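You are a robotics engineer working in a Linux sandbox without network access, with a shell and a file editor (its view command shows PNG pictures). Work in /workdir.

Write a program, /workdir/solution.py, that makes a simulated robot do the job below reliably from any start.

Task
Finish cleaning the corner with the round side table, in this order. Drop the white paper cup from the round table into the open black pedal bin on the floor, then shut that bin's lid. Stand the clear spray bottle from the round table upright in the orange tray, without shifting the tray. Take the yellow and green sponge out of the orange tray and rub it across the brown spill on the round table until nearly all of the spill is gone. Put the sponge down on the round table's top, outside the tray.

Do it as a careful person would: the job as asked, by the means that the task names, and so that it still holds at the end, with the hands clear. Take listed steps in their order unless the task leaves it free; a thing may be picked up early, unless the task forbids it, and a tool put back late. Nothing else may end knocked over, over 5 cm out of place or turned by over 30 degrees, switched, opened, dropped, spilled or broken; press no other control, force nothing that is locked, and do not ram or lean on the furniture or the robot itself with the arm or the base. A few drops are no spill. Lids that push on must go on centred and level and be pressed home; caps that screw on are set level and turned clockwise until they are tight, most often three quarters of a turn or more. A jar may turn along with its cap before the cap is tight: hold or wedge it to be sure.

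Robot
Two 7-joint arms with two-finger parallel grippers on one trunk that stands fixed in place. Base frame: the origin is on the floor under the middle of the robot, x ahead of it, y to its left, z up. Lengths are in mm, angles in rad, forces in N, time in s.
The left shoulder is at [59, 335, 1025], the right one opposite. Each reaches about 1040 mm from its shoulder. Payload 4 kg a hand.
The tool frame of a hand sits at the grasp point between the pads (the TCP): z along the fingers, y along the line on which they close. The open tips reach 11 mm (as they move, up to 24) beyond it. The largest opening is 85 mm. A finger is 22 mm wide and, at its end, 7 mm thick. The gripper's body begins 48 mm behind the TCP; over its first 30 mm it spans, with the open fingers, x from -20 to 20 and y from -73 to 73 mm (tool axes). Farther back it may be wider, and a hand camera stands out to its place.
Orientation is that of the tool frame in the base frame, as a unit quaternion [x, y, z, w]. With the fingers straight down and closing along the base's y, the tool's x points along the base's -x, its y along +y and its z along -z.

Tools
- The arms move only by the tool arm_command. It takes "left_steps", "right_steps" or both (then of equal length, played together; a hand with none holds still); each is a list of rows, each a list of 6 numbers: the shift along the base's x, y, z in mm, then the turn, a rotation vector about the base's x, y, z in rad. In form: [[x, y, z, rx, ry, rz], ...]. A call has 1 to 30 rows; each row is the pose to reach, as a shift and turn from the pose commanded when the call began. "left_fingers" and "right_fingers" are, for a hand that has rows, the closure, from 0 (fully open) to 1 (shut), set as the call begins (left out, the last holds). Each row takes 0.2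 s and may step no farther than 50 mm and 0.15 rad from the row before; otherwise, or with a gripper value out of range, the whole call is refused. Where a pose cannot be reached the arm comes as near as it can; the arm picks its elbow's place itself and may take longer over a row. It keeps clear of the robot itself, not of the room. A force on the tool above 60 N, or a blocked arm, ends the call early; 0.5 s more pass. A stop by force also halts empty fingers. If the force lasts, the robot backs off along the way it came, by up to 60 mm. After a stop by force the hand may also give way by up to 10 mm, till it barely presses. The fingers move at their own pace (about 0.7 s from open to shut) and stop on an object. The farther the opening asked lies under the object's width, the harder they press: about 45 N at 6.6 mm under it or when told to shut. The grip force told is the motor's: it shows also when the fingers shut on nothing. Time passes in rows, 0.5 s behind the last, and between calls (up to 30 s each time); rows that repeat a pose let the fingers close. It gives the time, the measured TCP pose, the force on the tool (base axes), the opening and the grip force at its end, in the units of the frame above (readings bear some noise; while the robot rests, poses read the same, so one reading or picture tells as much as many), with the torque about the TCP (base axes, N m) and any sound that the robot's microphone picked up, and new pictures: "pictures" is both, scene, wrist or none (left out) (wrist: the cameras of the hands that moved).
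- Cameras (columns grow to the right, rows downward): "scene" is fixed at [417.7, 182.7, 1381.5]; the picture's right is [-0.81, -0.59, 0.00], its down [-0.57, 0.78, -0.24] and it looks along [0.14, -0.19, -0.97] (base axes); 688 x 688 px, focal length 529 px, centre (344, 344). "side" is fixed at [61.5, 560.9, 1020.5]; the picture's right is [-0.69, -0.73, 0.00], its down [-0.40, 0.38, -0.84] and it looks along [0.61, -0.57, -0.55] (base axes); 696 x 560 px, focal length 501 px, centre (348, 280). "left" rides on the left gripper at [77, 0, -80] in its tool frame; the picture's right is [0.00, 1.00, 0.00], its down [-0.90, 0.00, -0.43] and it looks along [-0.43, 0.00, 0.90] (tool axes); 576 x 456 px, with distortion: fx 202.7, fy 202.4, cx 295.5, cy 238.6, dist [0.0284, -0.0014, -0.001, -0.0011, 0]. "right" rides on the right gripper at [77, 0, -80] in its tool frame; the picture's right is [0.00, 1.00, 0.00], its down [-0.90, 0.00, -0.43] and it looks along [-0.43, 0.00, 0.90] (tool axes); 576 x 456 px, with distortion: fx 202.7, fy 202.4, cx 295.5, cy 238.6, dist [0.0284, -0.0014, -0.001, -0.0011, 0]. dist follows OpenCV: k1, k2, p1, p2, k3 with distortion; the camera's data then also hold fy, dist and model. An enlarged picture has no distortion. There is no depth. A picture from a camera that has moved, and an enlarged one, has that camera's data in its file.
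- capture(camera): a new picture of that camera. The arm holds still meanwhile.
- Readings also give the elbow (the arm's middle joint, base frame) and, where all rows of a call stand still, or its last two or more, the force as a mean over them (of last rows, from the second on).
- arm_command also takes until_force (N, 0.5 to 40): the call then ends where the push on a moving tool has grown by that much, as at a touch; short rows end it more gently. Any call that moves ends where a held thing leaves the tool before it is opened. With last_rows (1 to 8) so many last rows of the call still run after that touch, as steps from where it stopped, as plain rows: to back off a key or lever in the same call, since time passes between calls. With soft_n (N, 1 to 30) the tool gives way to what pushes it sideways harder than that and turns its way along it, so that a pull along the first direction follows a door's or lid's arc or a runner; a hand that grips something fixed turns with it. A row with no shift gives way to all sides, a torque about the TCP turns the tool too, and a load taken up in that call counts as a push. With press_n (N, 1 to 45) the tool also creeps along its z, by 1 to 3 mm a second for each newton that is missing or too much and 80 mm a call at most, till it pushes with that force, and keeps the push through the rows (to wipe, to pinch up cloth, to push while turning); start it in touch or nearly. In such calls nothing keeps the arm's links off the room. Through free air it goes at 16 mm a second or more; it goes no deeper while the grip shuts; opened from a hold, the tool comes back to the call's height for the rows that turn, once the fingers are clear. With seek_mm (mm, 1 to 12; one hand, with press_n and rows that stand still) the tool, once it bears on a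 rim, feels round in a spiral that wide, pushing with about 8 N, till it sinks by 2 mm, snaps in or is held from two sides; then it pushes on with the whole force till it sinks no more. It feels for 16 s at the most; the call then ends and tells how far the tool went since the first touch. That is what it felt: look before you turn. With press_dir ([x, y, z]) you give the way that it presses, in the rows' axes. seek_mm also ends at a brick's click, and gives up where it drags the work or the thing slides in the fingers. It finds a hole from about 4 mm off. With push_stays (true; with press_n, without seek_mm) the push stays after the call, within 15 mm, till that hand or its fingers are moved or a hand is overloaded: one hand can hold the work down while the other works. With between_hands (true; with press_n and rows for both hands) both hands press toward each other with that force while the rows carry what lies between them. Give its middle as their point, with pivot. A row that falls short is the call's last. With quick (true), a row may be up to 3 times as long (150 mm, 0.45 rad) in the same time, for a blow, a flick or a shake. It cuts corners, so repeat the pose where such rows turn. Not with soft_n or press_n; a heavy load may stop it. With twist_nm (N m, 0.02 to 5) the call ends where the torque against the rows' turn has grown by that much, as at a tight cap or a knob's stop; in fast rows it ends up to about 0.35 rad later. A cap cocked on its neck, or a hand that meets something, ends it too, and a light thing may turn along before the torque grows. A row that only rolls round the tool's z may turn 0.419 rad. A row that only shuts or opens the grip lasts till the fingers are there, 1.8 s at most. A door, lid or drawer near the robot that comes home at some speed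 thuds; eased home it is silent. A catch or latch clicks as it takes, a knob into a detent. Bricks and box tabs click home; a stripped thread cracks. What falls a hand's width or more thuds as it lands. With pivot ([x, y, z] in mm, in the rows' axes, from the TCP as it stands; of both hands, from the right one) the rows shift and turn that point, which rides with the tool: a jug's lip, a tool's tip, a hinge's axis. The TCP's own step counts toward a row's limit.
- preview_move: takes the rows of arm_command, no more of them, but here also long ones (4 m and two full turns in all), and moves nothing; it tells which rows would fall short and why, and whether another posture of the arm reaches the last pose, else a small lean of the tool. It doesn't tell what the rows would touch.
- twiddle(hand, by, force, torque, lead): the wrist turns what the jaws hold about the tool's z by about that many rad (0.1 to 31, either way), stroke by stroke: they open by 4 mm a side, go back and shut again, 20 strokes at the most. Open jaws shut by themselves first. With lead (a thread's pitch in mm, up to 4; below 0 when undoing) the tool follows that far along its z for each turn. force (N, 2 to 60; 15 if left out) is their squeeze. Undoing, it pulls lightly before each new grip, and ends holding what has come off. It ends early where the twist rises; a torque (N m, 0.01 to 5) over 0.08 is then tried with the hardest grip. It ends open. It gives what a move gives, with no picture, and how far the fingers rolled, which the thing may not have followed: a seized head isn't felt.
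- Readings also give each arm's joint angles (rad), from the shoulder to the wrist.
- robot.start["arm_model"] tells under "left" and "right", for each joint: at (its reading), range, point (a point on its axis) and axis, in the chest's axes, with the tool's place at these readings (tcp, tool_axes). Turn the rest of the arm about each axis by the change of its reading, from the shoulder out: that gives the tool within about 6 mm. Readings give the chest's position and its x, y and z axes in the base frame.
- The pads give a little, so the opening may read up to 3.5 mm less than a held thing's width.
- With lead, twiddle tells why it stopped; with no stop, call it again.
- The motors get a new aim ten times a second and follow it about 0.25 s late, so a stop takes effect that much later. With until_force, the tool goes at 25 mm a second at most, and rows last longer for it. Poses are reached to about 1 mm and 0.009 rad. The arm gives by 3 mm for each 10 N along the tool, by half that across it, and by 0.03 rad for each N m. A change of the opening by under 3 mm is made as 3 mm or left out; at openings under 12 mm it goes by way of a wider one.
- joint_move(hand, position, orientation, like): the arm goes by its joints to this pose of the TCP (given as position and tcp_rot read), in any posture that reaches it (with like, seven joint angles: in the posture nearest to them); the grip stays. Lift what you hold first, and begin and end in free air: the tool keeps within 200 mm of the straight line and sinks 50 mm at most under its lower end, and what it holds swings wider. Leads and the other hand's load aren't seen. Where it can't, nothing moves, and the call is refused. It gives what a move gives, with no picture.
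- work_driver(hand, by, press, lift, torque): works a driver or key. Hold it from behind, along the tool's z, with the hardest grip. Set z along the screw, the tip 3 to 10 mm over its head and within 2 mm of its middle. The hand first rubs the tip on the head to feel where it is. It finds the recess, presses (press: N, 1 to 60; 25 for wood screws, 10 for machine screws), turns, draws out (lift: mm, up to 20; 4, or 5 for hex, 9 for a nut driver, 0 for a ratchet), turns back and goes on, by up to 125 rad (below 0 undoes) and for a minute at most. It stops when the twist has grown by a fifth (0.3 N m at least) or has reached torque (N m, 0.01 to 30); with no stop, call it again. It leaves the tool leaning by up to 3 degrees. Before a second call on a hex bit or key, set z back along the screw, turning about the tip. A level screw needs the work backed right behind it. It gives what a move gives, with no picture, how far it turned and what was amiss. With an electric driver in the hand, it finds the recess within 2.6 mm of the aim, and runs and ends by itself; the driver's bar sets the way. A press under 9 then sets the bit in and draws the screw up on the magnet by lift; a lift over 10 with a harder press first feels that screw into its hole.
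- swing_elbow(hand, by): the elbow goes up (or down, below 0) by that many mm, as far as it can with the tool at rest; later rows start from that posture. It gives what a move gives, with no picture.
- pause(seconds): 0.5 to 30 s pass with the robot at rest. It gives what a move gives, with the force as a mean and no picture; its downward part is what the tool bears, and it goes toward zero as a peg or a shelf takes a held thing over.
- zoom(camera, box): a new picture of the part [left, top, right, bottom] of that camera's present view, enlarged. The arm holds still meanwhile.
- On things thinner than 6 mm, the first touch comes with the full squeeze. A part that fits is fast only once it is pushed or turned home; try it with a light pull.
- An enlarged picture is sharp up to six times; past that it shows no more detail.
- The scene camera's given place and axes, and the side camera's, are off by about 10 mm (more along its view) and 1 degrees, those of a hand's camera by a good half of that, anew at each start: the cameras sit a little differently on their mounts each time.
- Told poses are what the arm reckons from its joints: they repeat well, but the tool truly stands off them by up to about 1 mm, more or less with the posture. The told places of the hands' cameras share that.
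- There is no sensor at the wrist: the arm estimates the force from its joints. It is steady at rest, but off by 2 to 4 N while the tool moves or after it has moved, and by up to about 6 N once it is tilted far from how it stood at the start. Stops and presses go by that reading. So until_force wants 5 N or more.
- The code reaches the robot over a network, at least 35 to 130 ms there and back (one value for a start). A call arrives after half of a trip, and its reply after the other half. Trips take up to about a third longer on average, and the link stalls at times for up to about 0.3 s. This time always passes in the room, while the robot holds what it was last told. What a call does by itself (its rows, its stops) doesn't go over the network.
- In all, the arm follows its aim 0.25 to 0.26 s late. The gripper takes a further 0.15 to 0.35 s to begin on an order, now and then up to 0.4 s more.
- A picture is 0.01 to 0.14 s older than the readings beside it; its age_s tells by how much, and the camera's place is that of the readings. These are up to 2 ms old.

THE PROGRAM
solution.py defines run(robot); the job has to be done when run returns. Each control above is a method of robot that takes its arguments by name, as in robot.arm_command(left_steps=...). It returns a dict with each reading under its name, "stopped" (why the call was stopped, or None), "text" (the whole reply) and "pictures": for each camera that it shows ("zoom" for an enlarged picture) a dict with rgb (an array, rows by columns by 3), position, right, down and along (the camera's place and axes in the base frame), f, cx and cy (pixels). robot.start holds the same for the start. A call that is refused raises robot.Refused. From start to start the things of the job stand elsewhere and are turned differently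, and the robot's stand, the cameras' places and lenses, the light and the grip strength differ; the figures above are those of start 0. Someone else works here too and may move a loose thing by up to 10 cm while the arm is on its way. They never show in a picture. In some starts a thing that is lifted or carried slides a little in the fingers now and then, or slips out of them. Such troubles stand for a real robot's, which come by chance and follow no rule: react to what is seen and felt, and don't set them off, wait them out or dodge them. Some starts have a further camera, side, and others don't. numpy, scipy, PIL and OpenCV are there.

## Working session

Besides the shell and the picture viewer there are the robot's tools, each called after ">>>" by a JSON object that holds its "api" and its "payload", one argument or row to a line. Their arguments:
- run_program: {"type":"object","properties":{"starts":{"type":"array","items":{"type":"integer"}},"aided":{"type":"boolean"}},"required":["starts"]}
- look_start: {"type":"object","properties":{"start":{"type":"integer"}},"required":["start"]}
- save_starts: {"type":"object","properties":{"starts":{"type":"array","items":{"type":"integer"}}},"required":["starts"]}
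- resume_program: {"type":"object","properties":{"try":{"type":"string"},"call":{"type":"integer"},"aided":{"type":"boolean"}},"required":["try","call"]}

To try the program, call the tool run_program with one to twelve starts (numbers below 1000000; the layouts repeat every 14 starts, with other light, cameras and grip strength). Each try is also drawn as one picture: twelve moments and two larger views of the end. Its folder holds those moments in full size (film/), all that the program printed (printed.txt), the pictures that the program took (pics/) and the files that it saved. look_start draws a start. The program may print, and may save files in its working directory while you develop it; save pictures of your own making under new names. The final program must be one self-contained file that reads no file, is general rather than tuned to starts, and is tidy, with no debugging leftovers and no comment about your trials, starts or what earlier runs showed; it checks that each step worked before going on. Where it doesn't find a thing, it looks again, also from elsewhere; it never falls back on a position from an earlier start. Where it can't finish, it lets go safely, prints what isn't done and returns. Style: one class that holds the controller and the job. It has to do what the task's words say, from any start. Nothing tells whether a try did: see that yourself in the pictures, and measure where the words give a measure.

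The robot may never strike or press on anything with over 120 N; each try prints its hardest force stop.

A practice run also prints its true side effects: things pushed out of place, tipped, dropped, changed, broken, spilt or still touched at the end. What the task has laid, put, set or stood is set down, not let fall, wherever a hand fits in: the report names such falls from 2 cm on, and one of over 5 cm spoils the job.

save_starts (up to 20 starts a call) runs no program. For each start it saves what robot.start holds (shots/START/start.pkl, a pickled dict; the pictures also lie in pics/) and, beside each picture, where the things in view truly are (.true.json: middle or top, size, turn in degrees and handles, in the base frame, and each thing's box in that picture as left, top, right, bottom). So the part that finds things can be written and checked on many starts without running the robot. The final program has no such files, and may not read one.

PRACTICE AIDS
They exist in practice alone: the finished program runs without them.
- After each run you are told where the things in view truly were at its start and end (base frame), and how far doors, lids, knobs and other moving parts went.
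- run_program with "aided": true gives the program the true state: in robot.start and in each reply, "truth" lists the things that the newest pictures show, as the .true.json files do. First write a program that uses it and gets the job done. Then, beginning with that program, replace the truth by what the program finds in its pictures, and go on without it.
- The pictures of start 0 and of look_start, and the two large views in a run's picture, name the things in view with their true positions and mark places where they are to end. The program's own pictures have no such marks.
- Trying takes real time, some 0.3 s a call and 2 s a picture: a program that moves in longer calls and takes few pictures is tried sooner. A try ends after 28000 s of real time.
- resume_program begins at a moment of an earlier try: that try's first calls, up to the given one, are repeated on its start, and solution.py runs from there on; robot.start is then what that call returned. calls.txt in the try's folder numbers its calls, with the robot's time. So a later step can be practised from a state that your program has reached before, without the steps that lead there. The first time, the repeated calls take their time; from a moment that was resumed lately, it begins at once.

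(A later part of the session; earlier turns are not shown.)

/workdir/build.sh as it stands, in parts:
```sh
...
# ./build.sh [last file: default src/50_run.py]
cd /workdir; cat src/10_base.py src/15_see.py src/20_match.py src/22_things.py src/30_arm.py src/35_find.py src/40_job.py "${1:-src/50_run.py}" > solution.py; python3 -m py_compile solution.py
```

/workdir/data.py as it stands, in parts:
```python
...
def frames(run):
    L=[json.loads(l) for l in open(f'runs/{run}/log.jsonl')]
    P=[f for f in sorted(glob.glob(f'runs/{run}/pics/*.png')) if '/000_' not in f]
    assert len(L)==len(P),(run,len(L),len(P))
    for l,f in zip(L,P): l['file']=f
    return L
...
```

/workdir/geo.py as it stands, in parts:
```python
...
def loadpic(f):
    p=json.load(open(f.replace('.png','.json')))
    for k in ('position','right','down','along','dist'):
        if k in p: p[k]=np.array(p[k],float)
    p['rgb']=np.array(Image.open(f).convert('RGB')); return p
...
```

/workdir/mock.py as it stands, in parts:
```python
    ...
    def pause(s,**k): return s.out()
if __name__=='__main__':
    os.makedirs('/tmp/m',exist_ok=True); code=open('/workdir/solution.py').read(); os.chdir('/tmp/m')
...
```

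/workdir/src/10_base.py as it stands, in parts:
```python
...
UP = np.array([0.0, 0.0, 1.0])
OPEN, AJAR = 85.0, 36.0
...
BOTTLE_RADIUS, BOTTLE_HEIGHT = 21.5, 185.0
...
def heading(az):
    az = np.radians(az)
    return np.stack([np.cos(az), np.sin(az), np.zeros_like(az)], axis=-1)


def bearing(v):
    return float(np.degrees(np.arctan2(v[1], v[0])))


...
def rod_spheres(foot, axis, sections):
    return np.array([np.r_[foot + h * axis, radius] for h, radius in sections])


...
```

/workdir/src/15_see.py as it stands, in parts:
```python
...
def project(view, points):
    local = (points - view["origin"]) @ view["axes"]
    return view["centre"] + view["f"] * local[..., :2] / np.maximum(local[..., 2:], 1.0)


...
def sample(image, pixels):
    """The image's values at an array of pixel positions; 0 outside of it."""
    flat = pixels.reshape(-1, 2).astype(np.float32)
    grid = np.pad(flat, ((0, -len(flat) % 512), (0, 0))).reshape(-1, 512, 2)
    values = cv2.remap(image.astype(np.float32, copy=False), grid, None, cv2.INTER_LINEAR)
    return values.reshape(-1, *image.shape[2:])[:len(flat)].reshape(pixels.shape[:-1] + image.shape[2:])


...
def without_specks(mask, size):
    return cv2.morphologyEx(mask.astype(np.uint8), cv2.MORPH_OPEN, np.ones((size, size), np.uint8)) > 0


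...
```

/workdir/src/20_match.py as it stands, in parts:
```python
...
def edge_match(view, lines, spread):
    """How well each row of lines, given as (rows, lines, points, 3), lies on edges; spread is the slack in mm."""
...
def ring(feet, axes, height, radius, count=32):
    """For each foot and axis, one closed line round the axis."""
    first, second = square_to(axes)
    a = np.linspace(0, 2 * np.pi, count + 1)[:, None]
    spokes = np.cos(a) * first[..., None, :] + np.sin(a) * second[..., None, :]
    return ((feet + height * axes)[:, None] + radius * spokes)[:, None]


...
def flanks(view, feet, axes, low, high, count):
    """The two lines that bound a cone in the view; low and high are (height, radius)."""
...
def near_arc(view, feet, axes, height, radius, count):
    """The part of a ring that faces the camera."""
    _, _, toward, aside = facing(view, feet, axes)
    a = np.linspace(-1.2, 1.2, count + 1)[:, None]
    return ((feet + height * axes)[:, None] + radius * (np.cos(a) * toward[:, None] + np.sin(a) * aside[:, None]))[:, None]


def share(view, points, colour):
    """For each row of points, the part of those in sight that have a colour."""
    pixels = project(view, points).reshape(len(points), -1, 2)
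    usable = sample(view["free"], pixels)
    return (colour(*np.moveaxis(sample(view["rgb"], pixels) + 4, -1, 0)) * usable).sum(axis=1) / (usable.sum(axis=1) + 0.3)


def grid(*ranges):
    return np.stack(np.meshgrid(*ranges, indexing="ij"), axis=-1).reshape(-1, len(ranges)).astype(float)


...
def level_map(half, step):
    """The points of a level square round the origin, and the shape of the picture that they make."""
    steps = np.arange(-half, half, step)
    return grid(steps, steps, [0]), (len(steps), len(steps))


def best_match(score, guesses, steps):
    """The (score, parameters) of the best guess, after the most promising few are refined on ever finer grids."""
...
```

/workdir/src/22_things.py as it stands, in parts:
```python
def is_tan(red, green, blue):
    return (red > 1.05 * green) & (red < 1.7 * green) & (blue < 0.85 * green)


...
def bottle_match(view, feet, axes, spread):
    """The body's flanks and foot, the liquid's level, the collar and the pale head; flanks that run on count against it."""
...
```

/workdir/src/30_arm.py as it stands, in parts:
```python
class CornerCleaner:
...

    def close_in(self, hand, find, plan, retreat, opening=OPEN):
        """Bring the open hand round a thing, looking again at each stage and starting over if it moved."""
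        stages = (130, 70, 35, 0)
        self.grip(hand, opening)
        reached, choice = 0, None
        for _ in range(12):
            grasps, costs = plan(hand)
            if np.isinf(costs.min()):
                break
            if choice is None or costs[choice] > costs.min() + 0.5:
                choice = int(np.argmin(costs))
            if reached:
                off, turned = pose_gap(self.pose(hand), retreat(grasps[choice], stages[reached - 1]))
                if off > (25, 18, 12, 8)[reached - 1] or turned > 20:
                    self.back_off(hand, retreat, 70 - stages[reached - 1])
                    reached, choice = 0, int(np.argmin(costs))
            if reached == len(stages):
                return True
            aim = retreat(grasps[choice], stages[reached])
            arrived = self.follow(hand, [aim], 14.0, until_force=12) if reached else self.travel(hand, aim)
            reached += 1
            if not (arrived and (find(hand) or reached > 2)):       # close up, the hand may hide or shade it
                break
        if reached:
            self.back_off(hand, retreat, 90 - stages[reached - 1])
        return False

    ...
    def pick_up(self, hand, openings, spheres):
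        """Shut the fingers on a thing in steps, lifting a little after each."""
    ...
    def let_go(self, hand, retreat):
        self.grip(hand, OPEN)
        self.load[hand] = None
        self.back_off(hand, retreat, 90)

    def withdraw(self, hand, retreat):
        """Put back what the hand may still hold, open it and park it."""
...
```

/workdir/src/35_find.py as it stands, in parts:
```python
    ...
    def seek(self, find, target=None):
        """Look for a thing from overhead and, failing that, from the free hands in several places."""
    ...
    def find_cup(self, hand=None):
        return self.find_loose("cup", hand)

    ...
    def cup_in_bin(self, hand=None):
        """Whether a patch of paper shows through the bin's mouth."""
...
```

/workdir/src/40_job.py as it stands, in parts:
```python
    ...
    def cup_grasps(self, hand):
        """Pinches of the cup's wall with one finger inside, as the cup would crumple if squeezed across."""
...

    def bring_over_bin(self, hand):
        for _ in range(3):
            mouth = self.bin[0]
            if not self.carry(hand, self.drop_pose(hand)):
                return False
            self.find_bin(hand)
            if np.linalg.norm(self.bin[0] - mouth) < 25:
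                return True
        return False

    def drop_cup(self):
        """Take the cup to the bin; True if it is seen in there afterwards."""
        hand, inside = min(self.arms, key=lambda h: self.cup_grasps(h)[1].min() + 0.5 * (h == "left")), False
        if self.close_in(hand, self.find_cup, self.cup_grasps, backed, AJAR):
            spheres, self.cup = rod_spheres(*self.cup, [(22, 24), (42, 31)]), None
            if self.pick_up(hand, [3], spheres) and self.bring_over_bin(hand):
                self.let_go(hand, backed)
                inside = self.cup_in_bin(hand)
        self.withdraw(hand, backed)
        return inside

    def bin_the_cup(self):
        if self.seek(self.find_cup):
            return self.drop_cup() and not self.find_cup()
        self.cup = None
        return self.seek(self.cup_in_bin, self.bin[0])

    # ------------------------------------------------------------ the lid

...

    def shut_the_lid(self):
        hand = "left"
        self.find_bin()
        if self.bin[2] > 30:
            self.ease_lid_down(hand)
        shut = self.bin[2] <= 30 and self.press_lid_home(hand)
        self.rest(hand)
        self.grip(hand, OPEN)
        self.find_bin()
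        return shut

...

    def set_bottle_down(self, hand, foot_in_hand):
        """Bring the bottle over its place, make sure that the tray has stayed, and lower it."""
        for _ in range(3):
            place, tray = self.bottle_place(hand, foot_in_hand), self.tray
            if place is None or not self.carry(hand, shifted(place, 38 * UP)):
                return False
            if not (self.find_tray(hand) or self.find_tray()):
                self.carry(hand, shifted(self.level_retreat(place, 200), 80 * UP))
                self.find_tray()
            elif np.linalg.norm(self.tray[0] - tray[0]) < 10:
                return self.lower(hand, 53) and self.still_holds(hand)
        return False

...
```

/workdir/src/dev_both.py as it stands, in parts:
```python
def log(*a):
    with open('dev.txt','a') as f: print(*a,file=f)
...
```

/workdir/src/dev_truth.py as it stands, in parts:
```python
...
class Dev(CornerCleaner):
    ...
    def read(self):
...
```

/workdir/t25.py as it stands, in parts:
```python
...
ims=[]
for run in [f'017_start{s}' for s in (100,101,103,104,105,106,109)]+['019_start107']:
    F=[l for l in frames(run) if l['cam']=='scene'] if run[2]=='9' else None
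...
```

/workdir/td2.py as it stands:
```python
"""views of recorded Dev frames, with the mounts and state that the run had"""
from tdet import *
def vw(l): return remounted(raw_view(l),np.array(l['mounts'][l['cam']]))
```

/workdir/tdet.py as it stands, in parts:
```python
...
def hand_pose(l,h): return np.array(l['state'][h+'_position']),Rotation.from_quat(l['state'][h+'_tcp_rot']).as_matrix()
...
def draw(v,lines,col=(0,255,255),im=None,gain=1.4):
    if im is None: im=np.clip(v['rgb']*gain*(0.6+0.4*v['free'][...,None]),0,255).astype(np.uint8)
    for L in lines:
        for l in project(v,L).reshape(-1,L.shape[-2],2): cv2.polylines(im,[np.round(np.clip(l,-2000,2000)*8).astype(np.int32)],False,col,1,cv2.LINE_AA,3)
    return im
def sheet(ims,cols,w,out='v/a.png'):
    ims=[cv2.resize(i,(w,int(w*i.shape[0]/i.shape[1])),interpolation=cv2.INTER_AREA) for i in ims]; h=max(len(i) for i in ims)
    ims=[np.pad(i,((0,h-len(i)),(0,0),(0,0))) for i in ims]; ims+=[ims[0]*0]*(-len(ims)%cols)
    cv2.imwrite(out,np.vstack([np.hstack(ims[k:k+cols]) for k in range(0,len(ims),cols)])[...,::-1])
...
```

```bash
cd /workdir && cat > t26.py <<'E'
from td2 import *
import glob
def held_frames():
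    out=[]
    for d in sorted(glob.glob('runs/01[4-8]_start*')+glob.glob('runs/02[1-9]_start*')):
        try: F=frames(d[5:])
        except Exception as e: continue
        last=None
        for l in F:
            if 'close_in' in l['who'] and l['cam']=='right': last=l
            if 'set_bottle_down' in l['who'] and l['cam']=='right': out.append((d[5:],l,last))
    return out
if __name__=='__main__':
    out=held_frames(); print(len(out),out[0][1].keys())
    ims=[]
    for d,l,_ in out:
        im=loadpic(l['file'])['rgb'][0:400,150:430].copy(); im=np.ascontiguousarray((255*(im/255.)**.7).astype(np.uint8)); cv2.putText(im,d[1:3]+'_'+d[9:],(3,18),0,.6,(255,255,0),2); ims.append(im)
    sheet(ims,14,140)
E
python3 t26.py
```

```text
38 dict_keys(['cam', 'who', 'T', 'mounts', 'state', 'load', 'file'])
```

View /workdir/v/a.png

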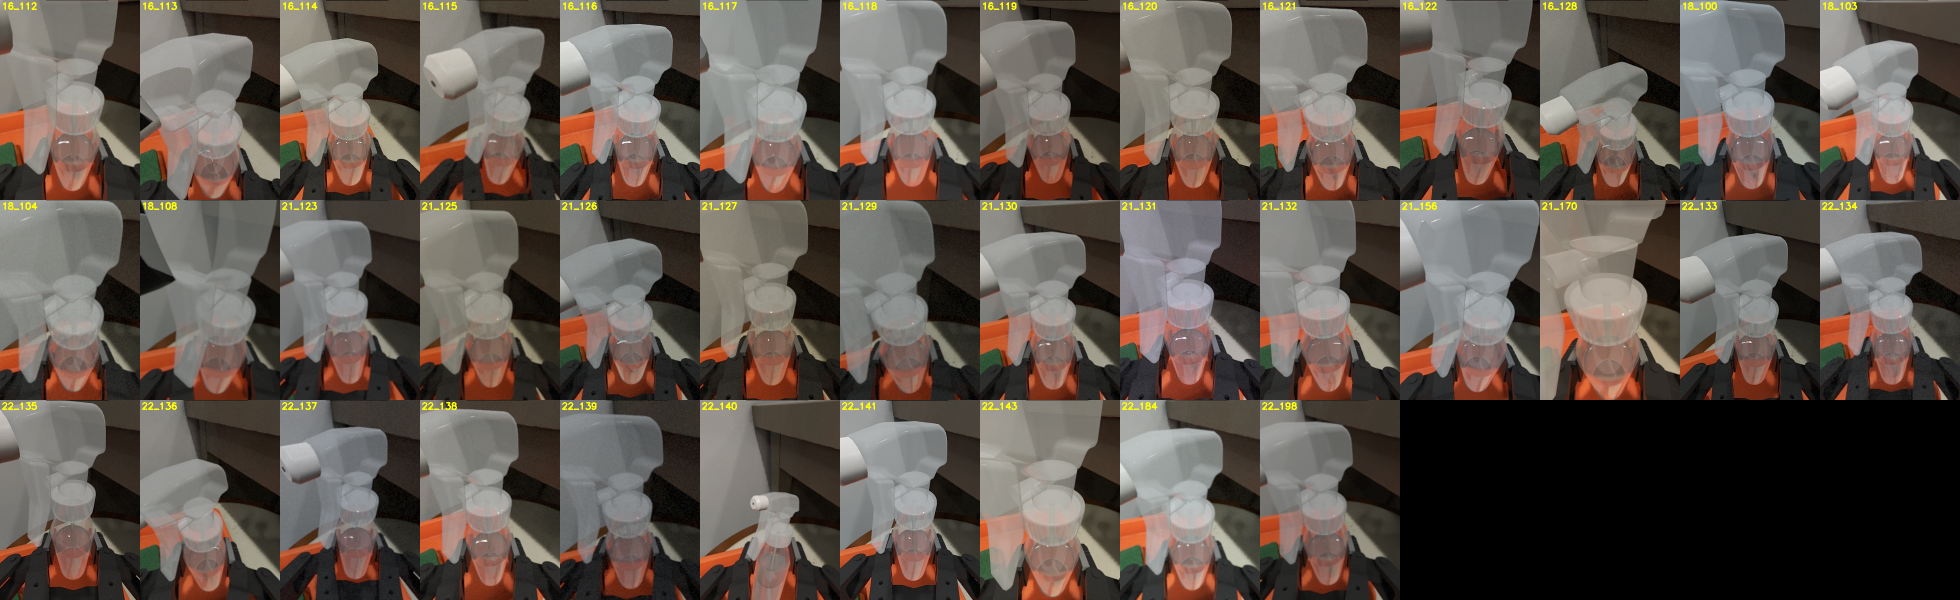

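```bash
cd /workdir && cat > t27.py <<'E'
from t26 import *
import re
def held(p,A,g):
    az=bearing(A[:,2]); fwd,side=heading(az),heading(az+90)
    pitch,roll=np.radians(g[:,2:3]),np.radians(g[:,3:4])
    axes=np.cos(pitch)*UP+np.sin(pitch)*fwd+np.tan(roll)*side; axes/=np.linalg.norm(axes,axis=1,keepdims=True)
    feet=p+g[:,1:2]*fwd+g[:,4:5]*side-g[:,:1]*axes
    return feet,axes
def bare(l):
    l=dict(l,load={}); return vw(l)
def lines(v,feet,axes):
    return [flanks(v,feet,axes,(4,21.5),(108,21.5),12),near_arc(v,feet,axes,1,20.5,8),ring(feet,axes,87,20,16),flanks(v,feet,axes,(131,15),(147,15),3),near_arc(v,feet,axes,131,15,8),ring(feet,axes,147,14.5,16)]
if __name__=='__main__':
  ims=[]
  for d,l,last in held_frames():
    v=bare(l); p,A=hand_pose(l,'right'); t=time.time()
    sc=lambda g,s: bottle_match(v,*held(p,A,g),s)
    val,g=best_match(sc,grid(np.arange(72,130,4),np.arange(-12,25,4),np.arange(-28,45,4),[-5,0,5],[0]),(4,4,4,4,2))
    m=re.search(r'lower/set_bottle\S* \[\s*(-?\d+)\s+(-?\d+)\s+(-?\d+)',open(f'runs/{d}/dev.txt').read())
    print(d,round(val,2),g.round(1),'touch',m and int(m.group(3))-524,round(time.time()-t,1))
    im=draw(v,lines(v,*held(p,A,g[None])))[0:400,150:430].copy(); cv2.putText(im,d[1:3]+'_'+d[9:],(3,18),0,.6,(255,255,0),2); ims.append(im)
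  sheet(ims,10,200)
E
python3 t27.py
```

```text
016_start112 0.74 [82.8  2.4  0.6  0.2 -0.4] touch 85 0.3
016_start113 0.62 [94.  -4.2 -4.   0.4 -1.8] touch 85 0.3
016_start114 0.78 [85.   2.8  0.2 -0.2 -0.9] touch 85 0.3
016_start115 0.67 [84.8  4.8  0.  -0.4 -1.9] touch 84 0.3
016_start116 0.74 [81.8  2.8  0.6 -0.2  2.7] touch 84 0.3
016_start117 0.71 [81.8  3.2  0.8 -1.2  0.7] touch 84 0.3
016_start118 0.74 [83.2  5.2  0.8  0.   1.7] touch 84 0.3
016_start119 0.78 [83.2  4.8  0.8  0.2  0.7] touch 83 0.3
016_start120 0.75 [85.   5.2  0.6  0.   0.8] touch 84 0.3
016_start121 0.75 [80.8  2.4  0.4  0.4 -1.1] touch 84 0.3
016_start122 0.77 [82.6  4.2  0.4  0.  -0.9] touch 84 0.3
016_start128 0.71 [91.   1.6 -1.6  0.6 -2.8] touch 93 0.3
018_start100 0.79 [81.4  2.8  0.8 -0.2  0.5] touch 84 0.3
018_start103 0.81 [85.   3.8  1.2  0.   0.4] touch 84 0.3
018_start104 0.69 [95.8  5.8  0.6 -0.2 -0.9] touch 88 0.3
018_start108 0.61 [79.8  2.4  0.4 -0.4  0. ] touch 84 0.3
021_start123 0.77 [83.6  3.2  1.6  0.  -1.2] touch 94 0.3
021_start125 0.73 [87.   5.4  1.4  0.2 -1.7] touch 84 0.3
021_start126 0.76 [93.8  3.6 -0.6 -0.6 -1.8] touch 88 0.3
021_start127 0.77 [83.4  3.2  0.4 -0.4 -0.9] touch 85 0.3
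021_start129 0.69 [82.   1.6  0.6  0.8 -3.1] touch 84 0.3
021_start130 0.77 [81.2  2.   0.   0.  -0.5] touch 84 0.3
021_start131 0.73 [84.6  3.8  0.8 -0.6  0.8] touch 84 0.3
021_start132 0.8 [86.4  5.   1.4  0.4  1.7] touch 84 0.3
021_start156 0.72 [82.6  4.   0.8 -0.2 -0.5] touch 84 0.3
021_start170 0.65 [83.6  1.8  1.4 -0.8  1.7] touch 85 0.3
022_start133 0.79 [84.4  3.4  0.8 -0.4 -0.5] touch 84 0.3
022_start134 0.78 [85.   5.   1.6 -0.4 -0.2] touch 84 0.3
022_start135 0.79 [84.4  4.8  0.8 -0.2 -2. ] touch 84 0.3
022_start136 0.77 [93.2  3.2 -0.4  0.8 -0.4] touch 96 0.3
022_start137 0.76 [82.8  4.6  0.2  0.  -3.6] touch 83 0.3
022_start138 0.77 [84.4  5.   1.   0.  -1.4] touch 84 0.3
022_start139 0.71 [79.6  0.2  0.6  0.  -2.1] touch 85 0.3
022_start140 0.65 [121.8 -11.8 -21.8   0.2  -0.2] touch 119 0.3
022_start141 0.81 [86.2  4.6  1.2 -0.4 -0.4] touch 84 0.3
022_start143 0.67 [84.6  3.8  1.6 -1.6  0.1] touch 84 0.3
022_start184 0.74 [85.   3.   1.8  0.  -0.9] touch 84 0.3
022_start198 0.82 [87.2  4.4  1.2  1.  -2.6] touch 85 0.3
```

View /workdir/v/a.png

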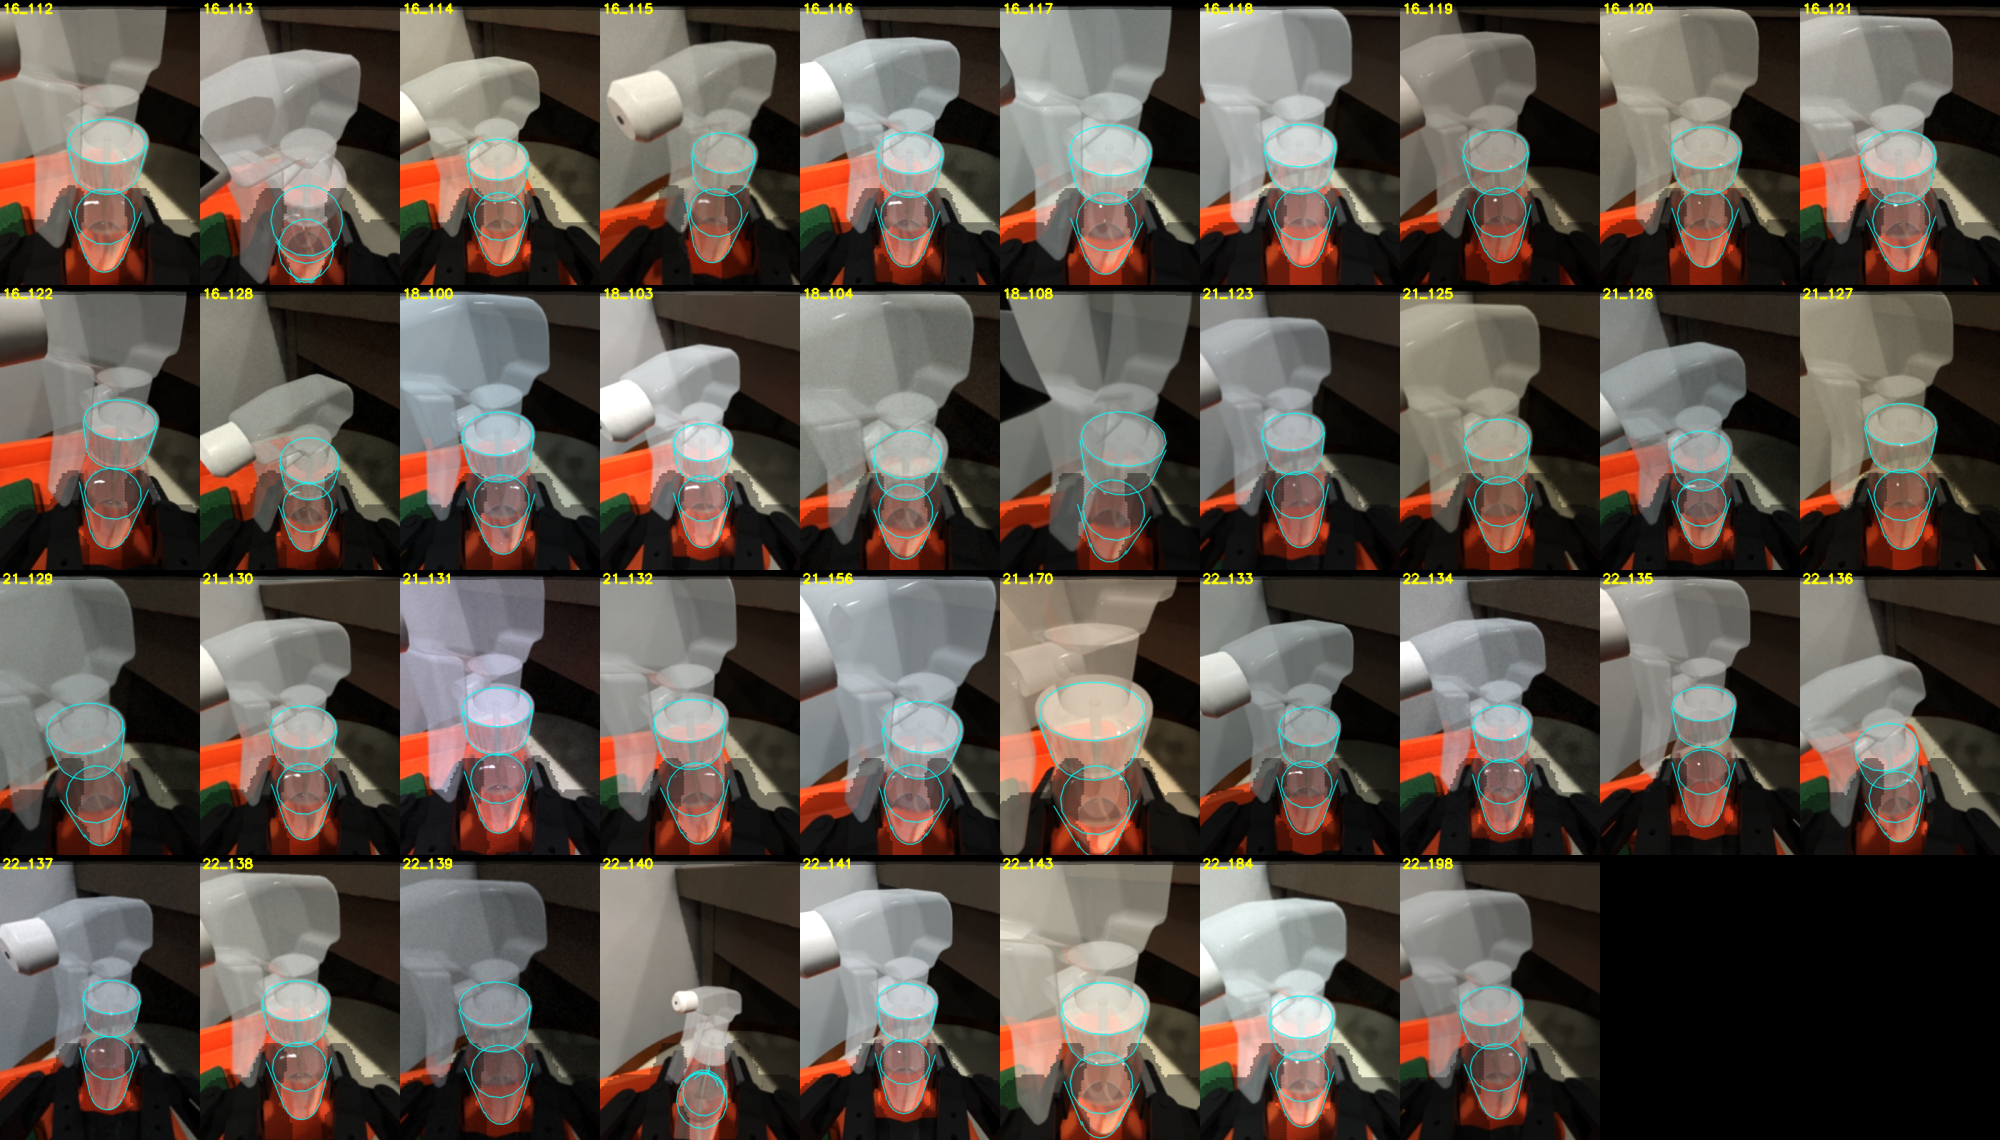

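```bash
cd /workdir && cat > t28.py <<'E'
from t27 import *
for d,l,last in held_frames():
    if d!='022_start140': continue
    v=bare(l); p,A=hand_pose(l,'right')
    def sc(g,spread):
        feet,axes=held(p,A,g); view=v
        body, radius = ((4, BOTTLE_RADIUS), (108, BOTTLE_RADIUS)), BOTTLE_RADIUS
        parts = [(0.28, flanks(view, feet, axes, *body, 12)), (0.1, flanks(view, feet, axes, (131, 15), (147, 15), 3)),
             (0.08, near_arc(view, feet, axes, 131, 15, 8)), (0.08, near_arc(view, feet, axes, 147, 14.5, 8))]
        head = feet[:, None] + np.arange(135.0, 175, 6)[:, None] * axes[..., None, :]
        return sum(weight * edge_match(view, lines, spread) for weight, lines in parts)+0.2 * share(view, head, is_pale)
    ims=[np.clip(v['rgb']*1.5,0,255).astype(np.uint8)]
    for lo,hi in((10,35),(35,55),(55,90)):
        val,g=best_match(sc,grid(np.arange(60,130,3),np.arange(-15,31,3),np.arange(lo,hi,3),[-10,-5,0,5,10],[0]),(3,3,3,4,2))
        print(val,g, held(p,A,g[None]))
        ims.append(draw(v,lines(v,*held(p,A,g[None]))))
    sheet([cv2.resize(i[150:420,200:400],None,fx=2.5,fy=2.5,interpolation=cv2.INTER_CUBIC) for i in ims],4,500)
E
python3 t28.py; sed -n 92,100p runs/022_start140/calls.txt; ls runs/022_start140/pics/120*
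```

```text
0.5345129338053065 [111.6    7.98  15.67  -7.56  -3.72] (array([[852.78225508, -65.95014189, 539.3818178 ]]), array([[ 0.29531446, -0.04228292,  0.954464  ]]))
0.4441212218702524 [121.05  10.05  34.25 -12.    -2.5 ] (array([[816.17473697, -65.54991307, 548.02783329]]), array([[ 0.58782047, -0.02741422,  0.80852678]]))
0.41955820352498147 [115.05  25.05  67.45 -12.4   -3.1 ] (array([[795.45279223, -73.40811274, 602.80876035]]), array([[0.92418468, 0.0748317 , 0.37454359]]))
92 158.9 s capture
93 161.3 s arm_command
94 161.3 s capture
95 163.0 s arm_command
96 164.0 s arm_command
97 164.3 s preview_move
98 169.0 s arm_command
99 169.0 s capture
100 170.3 s arm_command
runs/022_start140/pics/120_right.json
runs/022_start140/pics/120_right.png
```

View /workdir/v/a.png

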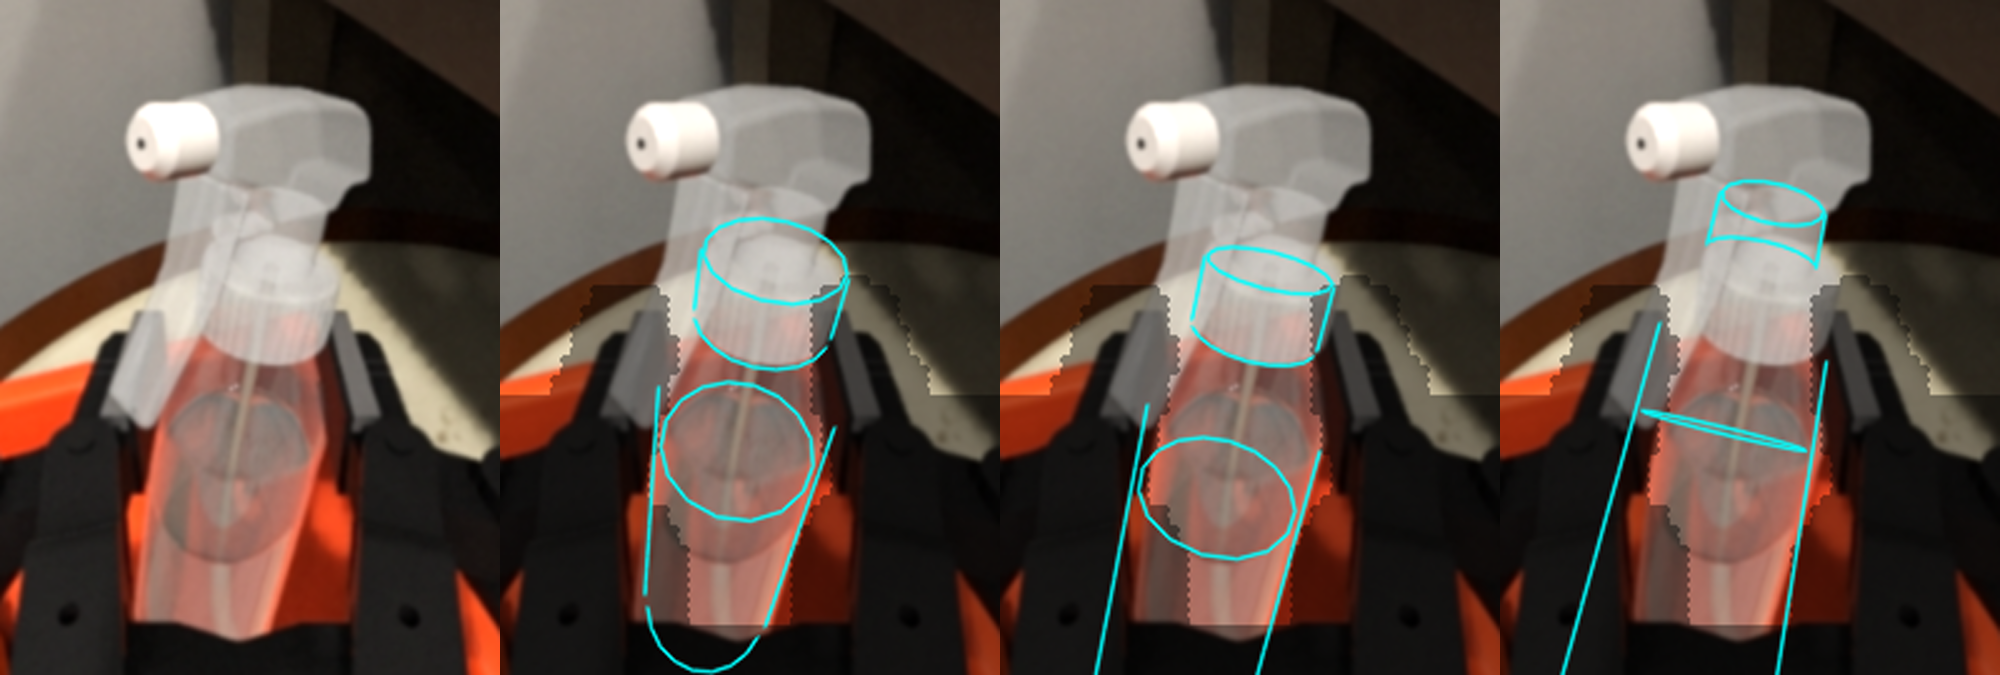

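View /workdir/runs/022_start140/film/08_169s.png

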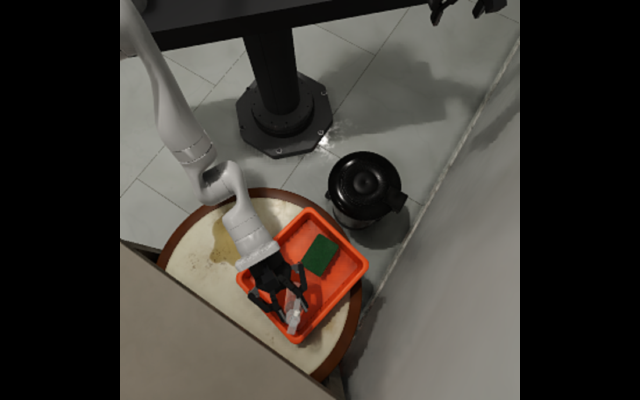

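```bash
cd /workdir && cat > t29.py <<'E'
from td2 import *
import glob,re
def bins(d):
    m=re.findall(r'(?:cup_in_bin|find_bin) \S+ \S+ \[\[(\S+), (\S+), 312',open(f'runs/{d}/dev.txt').read()); return np.r_[np.array(m[0],float),312]
def cases():
  for d in sorted(glob.glob('runs/016_start*')+glob.glob('runs/02[1-9]_start*')):
    d=d[5:]; F=frames(d)
    try: b=bins(d)
    except: continue
    dropped=False
    for i,l in enumerate(F):
        if 'cup_in_bin' in l['who']: yield d,l,b,True; dropped=True
        elif i in(2,) or ('bring_over_bin' in l['who'] and 0): yield d,l,b,False
        elif l['cam']=='scene' and 'shut_the_lid' in l['who'] and not any('shut_the_lid' in k['who'] for k in F[:i]): yield d,l,b,True
def test(view,b):
    offsets, shape = level_map(105, 3)
    pixels, radii = project(view, b + offsets), np.linalg.norm(offsets, axis=1)
    red, green, blue = sample(view["rgb"], pixels).T + 4
    paper = ((radii < 96) & (red > 70)) | ((radii < 104) & is_tan(red, green, blue) & (red > 18))
    a=without_specks((paper & (sample(view["free"], pixels) > 0.9)).reshape(shape), 4).sum()
    seen=(radii<100)&(sample(view["free"], pixels) > 0.9)
    base=np.median(red[seen])
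    paper=seen&(red>1.6*base)&(red>1.08*blue)
    c=without_specks(paper.reshape(shape), 4).sum()
    return a,c,np.dstack([x.reshape(shape) for x in(red,green,blue)])
if __name__=='__main__':
  ims=[]
  for d,l,b,want in cases():
    a,c,im=test(vw(l),b); 
    im=cv2.resize((255*np.clip(im/160,0,1)**.6).astype(np.uint8),(140,140)); cv2.putText(im,f'{d[9:]}{l["cam"][0]} {a} {c}',(1,11),0,.42,(0,255,0) if want else (255,80,80),1); ims.append(im)
  sheet(ims,14,140)
E
python3 t29.py
```

```text
(no output)
```

View /workdir/v/a.png

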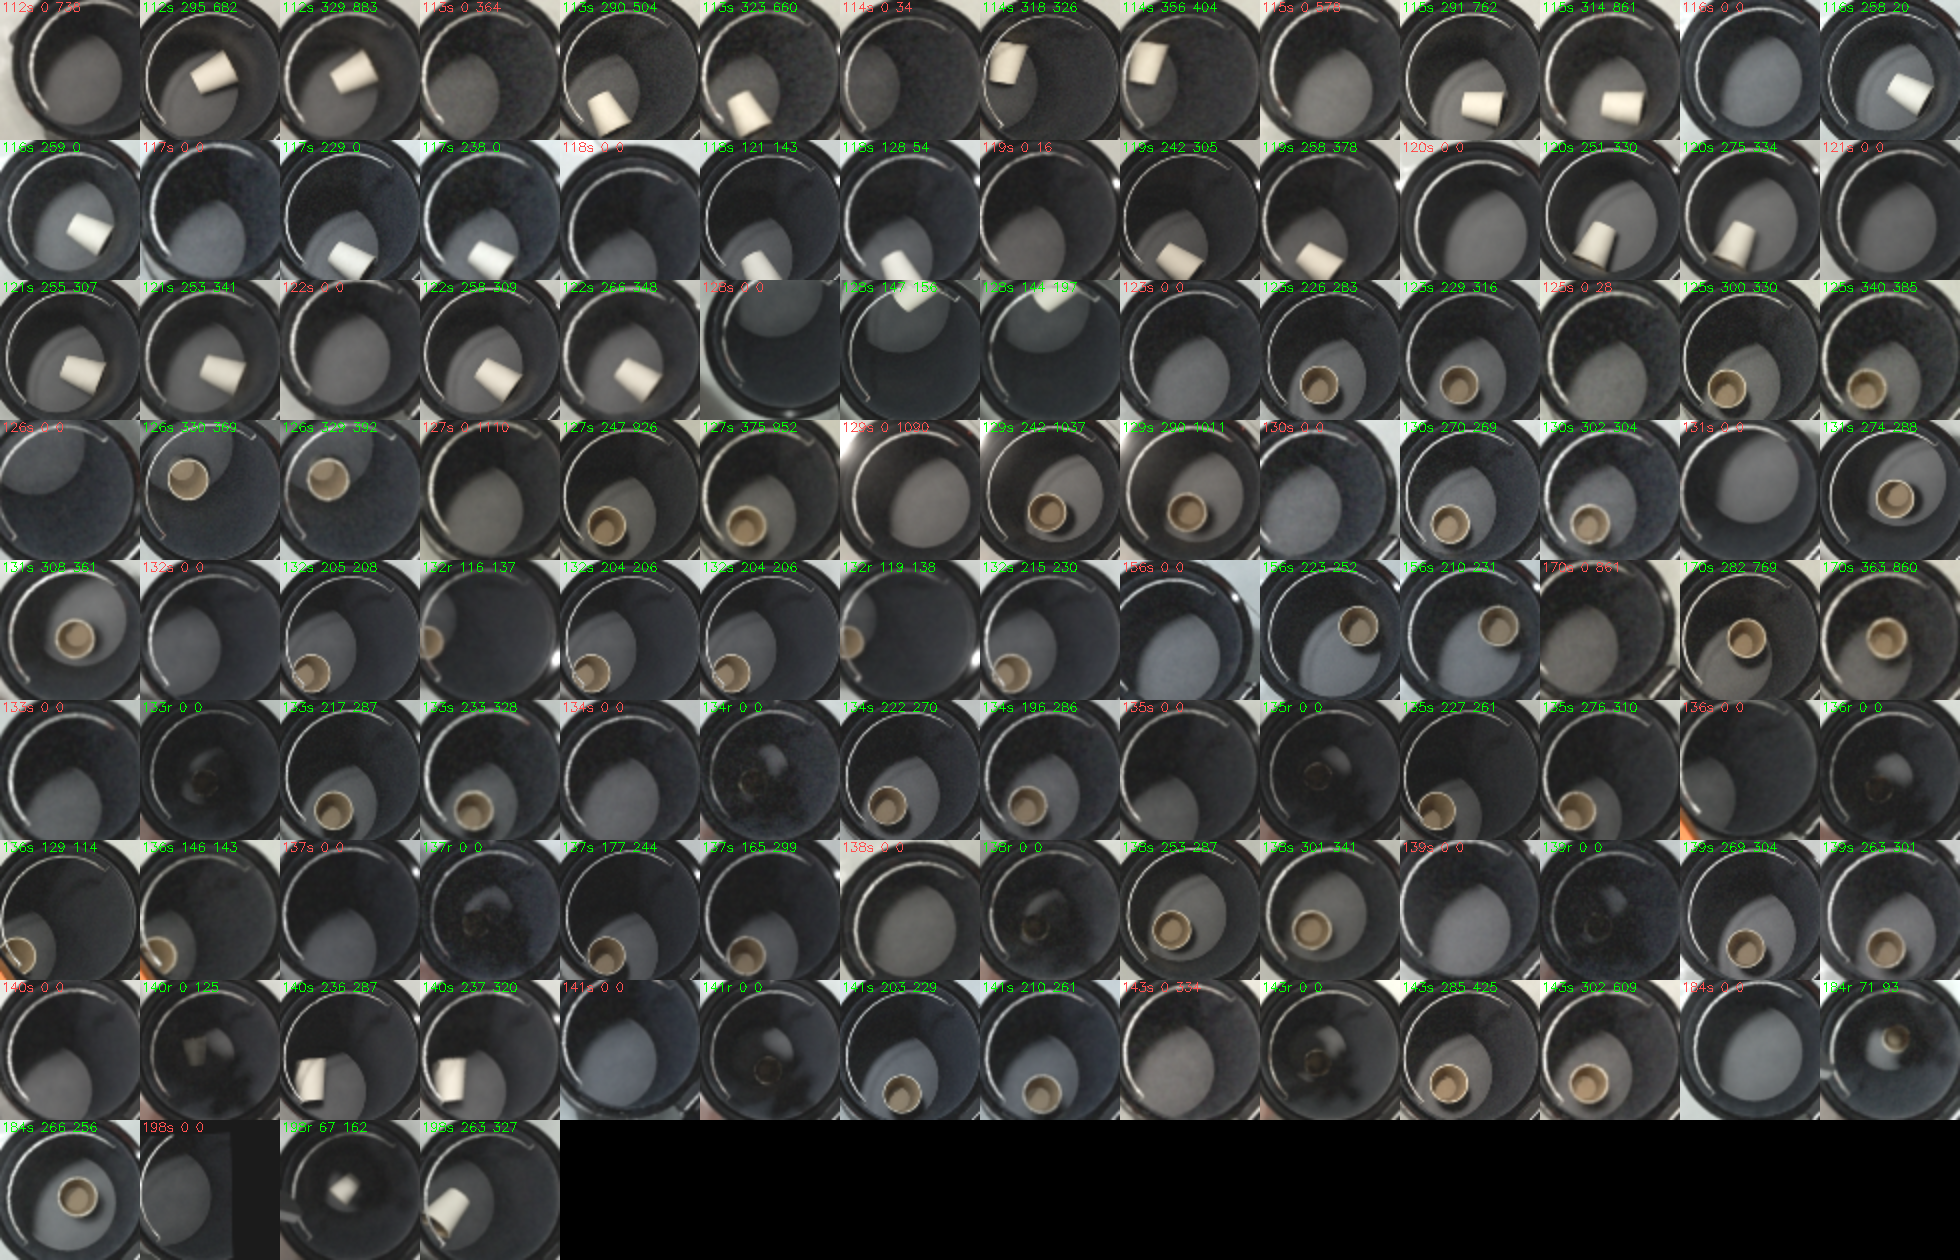

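```bash
cd /workdir && python3 - <<'E'
import re
p='src/40_job.py'; s=open(p).read()
old=s[s.index('    def drop_cup(self):'):s.index('    # ------------------------------------------------------------ the lid')]
new='''    def drop_cup(self):
        hand = min(self.arms, key=lambda h: self.cup_grasps(h)[1].min() + 0.5 * (h == "left"))
        if self.close_in(hand, self.find_cup, self.cup_grasps, backed, AJAR):
            spheres, self.cup = rod_spheres(*self.cup, [(22, 24), (42, 31)]), None
            if self.pick_up(hand, [3], spheres) and self.bring_over_bin(hand):
                self.let_go(hand, backed)
        self.withdraw(hand, backed)

    def bin_the_cup(self):
        if self.seek(self.find_cup):
            self.drop_cup()
            return not self.find_cup() and self.cup_in_bin()
        self.cup = None
        return self.seek(self.cup_in_bin, self.bin[0])

'''
open(p,'w').write(s.replace(old,new))
E
cp -r src old/src_before_lying; cat src/dev_slip.py; for d in runs/017_start*; do echo $d $(grep -c . $d/dev.txt) $(grep -n "INJ\|FAIL\|False" $d/dev.txt | head -3 | cut -c1-80 | tr '\n' '|'); done; cat data.py
```

```text
class Slippy(Dev):
    """practice only: lets one held thing slip out once, part of the way through a carry"""
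    def __init__(self,robot):
        super().__init__(robot)
        self.rng=np.random.default_rng(int(abs(sum(robot.start['left_position']))*10)+SEED)
        self.victim=self.rng.choice(VICTIMS); self.part=self.rng.uniform(0.1,0.85); self.asked={}
    def grip(self,hand,opening):
        self.asked[hand]=opening; super().grip(hand,opening)
    def command(self,hand,rows,**o):
        import inspect
        who=[f.function for f in inspect.stack(0)[1:10]]
        if self.victim in who and 'carry' in who and self.load[hand] is not None and len(rows)>3:
            part=self.part*(0.3 if self.victim=='bring_over_bin' else 1)
            log('INJECT',self.victim,round(self.part,2)); self.victim=None
            super().command(hand,rows[:max(1,int(part*len(rows)))],**o)
            w=self.asked[hand]
            super().command(hand,[[0.]*6],**{hand+'_fingers':float(1-(72 if w>41 else 50)/OPEN)})
            super().command(hand,[[0.]*6],**{hand+'_fingers':float(1-w/OPEN)})
            self.robot.capture(camera=hand); self.robot.capture(camera='scene')
            return False
        return super().command(hand,rows,**o)
SEED=0; VICTIMS=['set_bottle_down','set_bottle_down','set_bottle_down','rub','set_sponge_down','bring_over_bin']
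def run(robot):
    Slippy(robot).work()
runs/017_start100 124 3: find_table None False None|31: find_cup None False None|60:INJECT set_bottle_down 0.15|
runs/017_start101 116 27: find_cup None False None|56:INJECT set_bottle_down 0.45|60:TRAVEL FAILED right [910. -34. 632.] None|
runs/017_start102 145 22:INJECT bring_over_bin 0.5|26:TRAVEL FAILED right [610. 224. 397.] None|32: find_cup None False None|
runs/017_start103 116 27: find_cup None False None|56:INJECT set_bottle_down 0.59|60:TRAVEL FAILED right [ 758. -160. 633.] None|
runs/017_start104 116 27: find_cup None False None|56:INJECT set_bottle_down 0.78|60:TRAVEL FAILED right [840. -36. 633.] None|
runs/017_start105 119 23:TRAVEL FAILED right [538. 153. 397.] stopped in row 18 (right hand): the held|29: find_cup None False None|58:INJECT set_bottle_down 0.5|
runs/017_start106 116 27: find_cup None False None|56:INJECT set_bottle_down 0.52|60:TRAVEL FAILED right [828. -87. 633.] None|
runs/017_start107 123 27: find_cup None False None|78:INJECT set_sponge_down 0.52|82:TRAVEL FAILED left [764. -1. 569.] None|
runs/017_start108 123 27: find_cup None False None|78:INJECT set_sponge_down 0.15|82:TRAVEL FAILED left [746. 52. 570.] None|
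runs/017_start109 116 27: find_cup None False None|56:INJECT set_bottle_down 0.39|60:TRAVEL FAILED right [ 840. -106. 632.] None|
import json,glob,numpy as np
from geo import loadpic
def frames(run):
    L=[json.loads(l) for l in open(f'runs/{run}/log.jsonl')]
    P=[f for f in sorted(glob.glob(f'runs/{run}/pics/*.png')) if '/000_' not in f]
    assert len(L)==len(P),(run,len(L),len(P))
    for l,f in zip(L,P): l['file']=f
    return L
def code(*files):
    g={}; exec(''.join(open('src/'+f).read() for f in files),g); return g
RUNS=[f'010_start{s}' for s in range(14,26)]
```

```bash
cd /workdir && cat > t30.py <<'E'
from td2 import *
import glob,json
def frames2(run):
    L=[json.loads(l) for l in open(f'runs/{run}/log.jsonl')]
    P=[f for f in sorted(glob.glob(f'runs/{run}/pics/*.png')) if '/000_' not in f]
    cam=lambda f:f.split('_')[-1][:-4].replace('zoom','scene')
    k=0
    if len(P)==len(L)+2:
        k=[k for k in range(len(L)) if [cam(f) for f in P[:k]+P[k+2:]]==[l['cam'] for l in L] and cam(P[k])!='scene' and P[k+1].endswith('scene.png')][-1]
        P=P[:k]+P[k+2:]
    for l,f in zip(L,P): l['file']=f
    return L,k
def lying_cases():
    for s in (100,101,103,104,105,106,109):
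        L,k=frames2(f'017_start{s}'); yield f'017_start{s}',[l for l in L[k:] if not l['load']['right']][:5]
    L=frames('022_start140'); yield '022_start140',[l for l in L if int(l['file'].split('/')[-1][:3])>=127][:5]
if __name__=='__main__':
    ims=[]
    for d,F in lying_cases():
        print(d,[l['file'][-13:] for l in F])
        v=vw(F[0]); ims.append(np.clip(v['rgb']*1.2,0,255).astype(np.uint8))
    sheet(ims,4,490)
E
python3 t30.py
```

```text
017_start100 ['116_right.png', '/119_zoom.png', '/122_left.png', '/126_left.png', '131_right.png']
017_start101 ['/106_zoom.png', '/109_left.png', '/112_left.png', '118_right.png', '122_right.png']
017_start103 ['/106_zoom.png', '/110_left.png', '/113_left.png', '119_right.png', '122_right.png']
017_start104 ['/108_zoom.png', '/111_left.png', '/114_left.png', '121_right.png', '125_right.png']
017_start105 ['/111_zoom.png', '/114_left.png', '/117_left.png', '123_right.png', '126_right.png']
017_start106 ['/106_zoom.png', '/109_left.png', '/112_left.png', '118_right.png', '121_right.png']
017_start109 ['/105_zoom.png', '/109_left.png', '/112_left.png', '118_right.png', '121_right.png']
022_start140 ['/127_zoom.png', '/131_left.png', '/134_left.png', '140_right.png', '143_right.png']
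```

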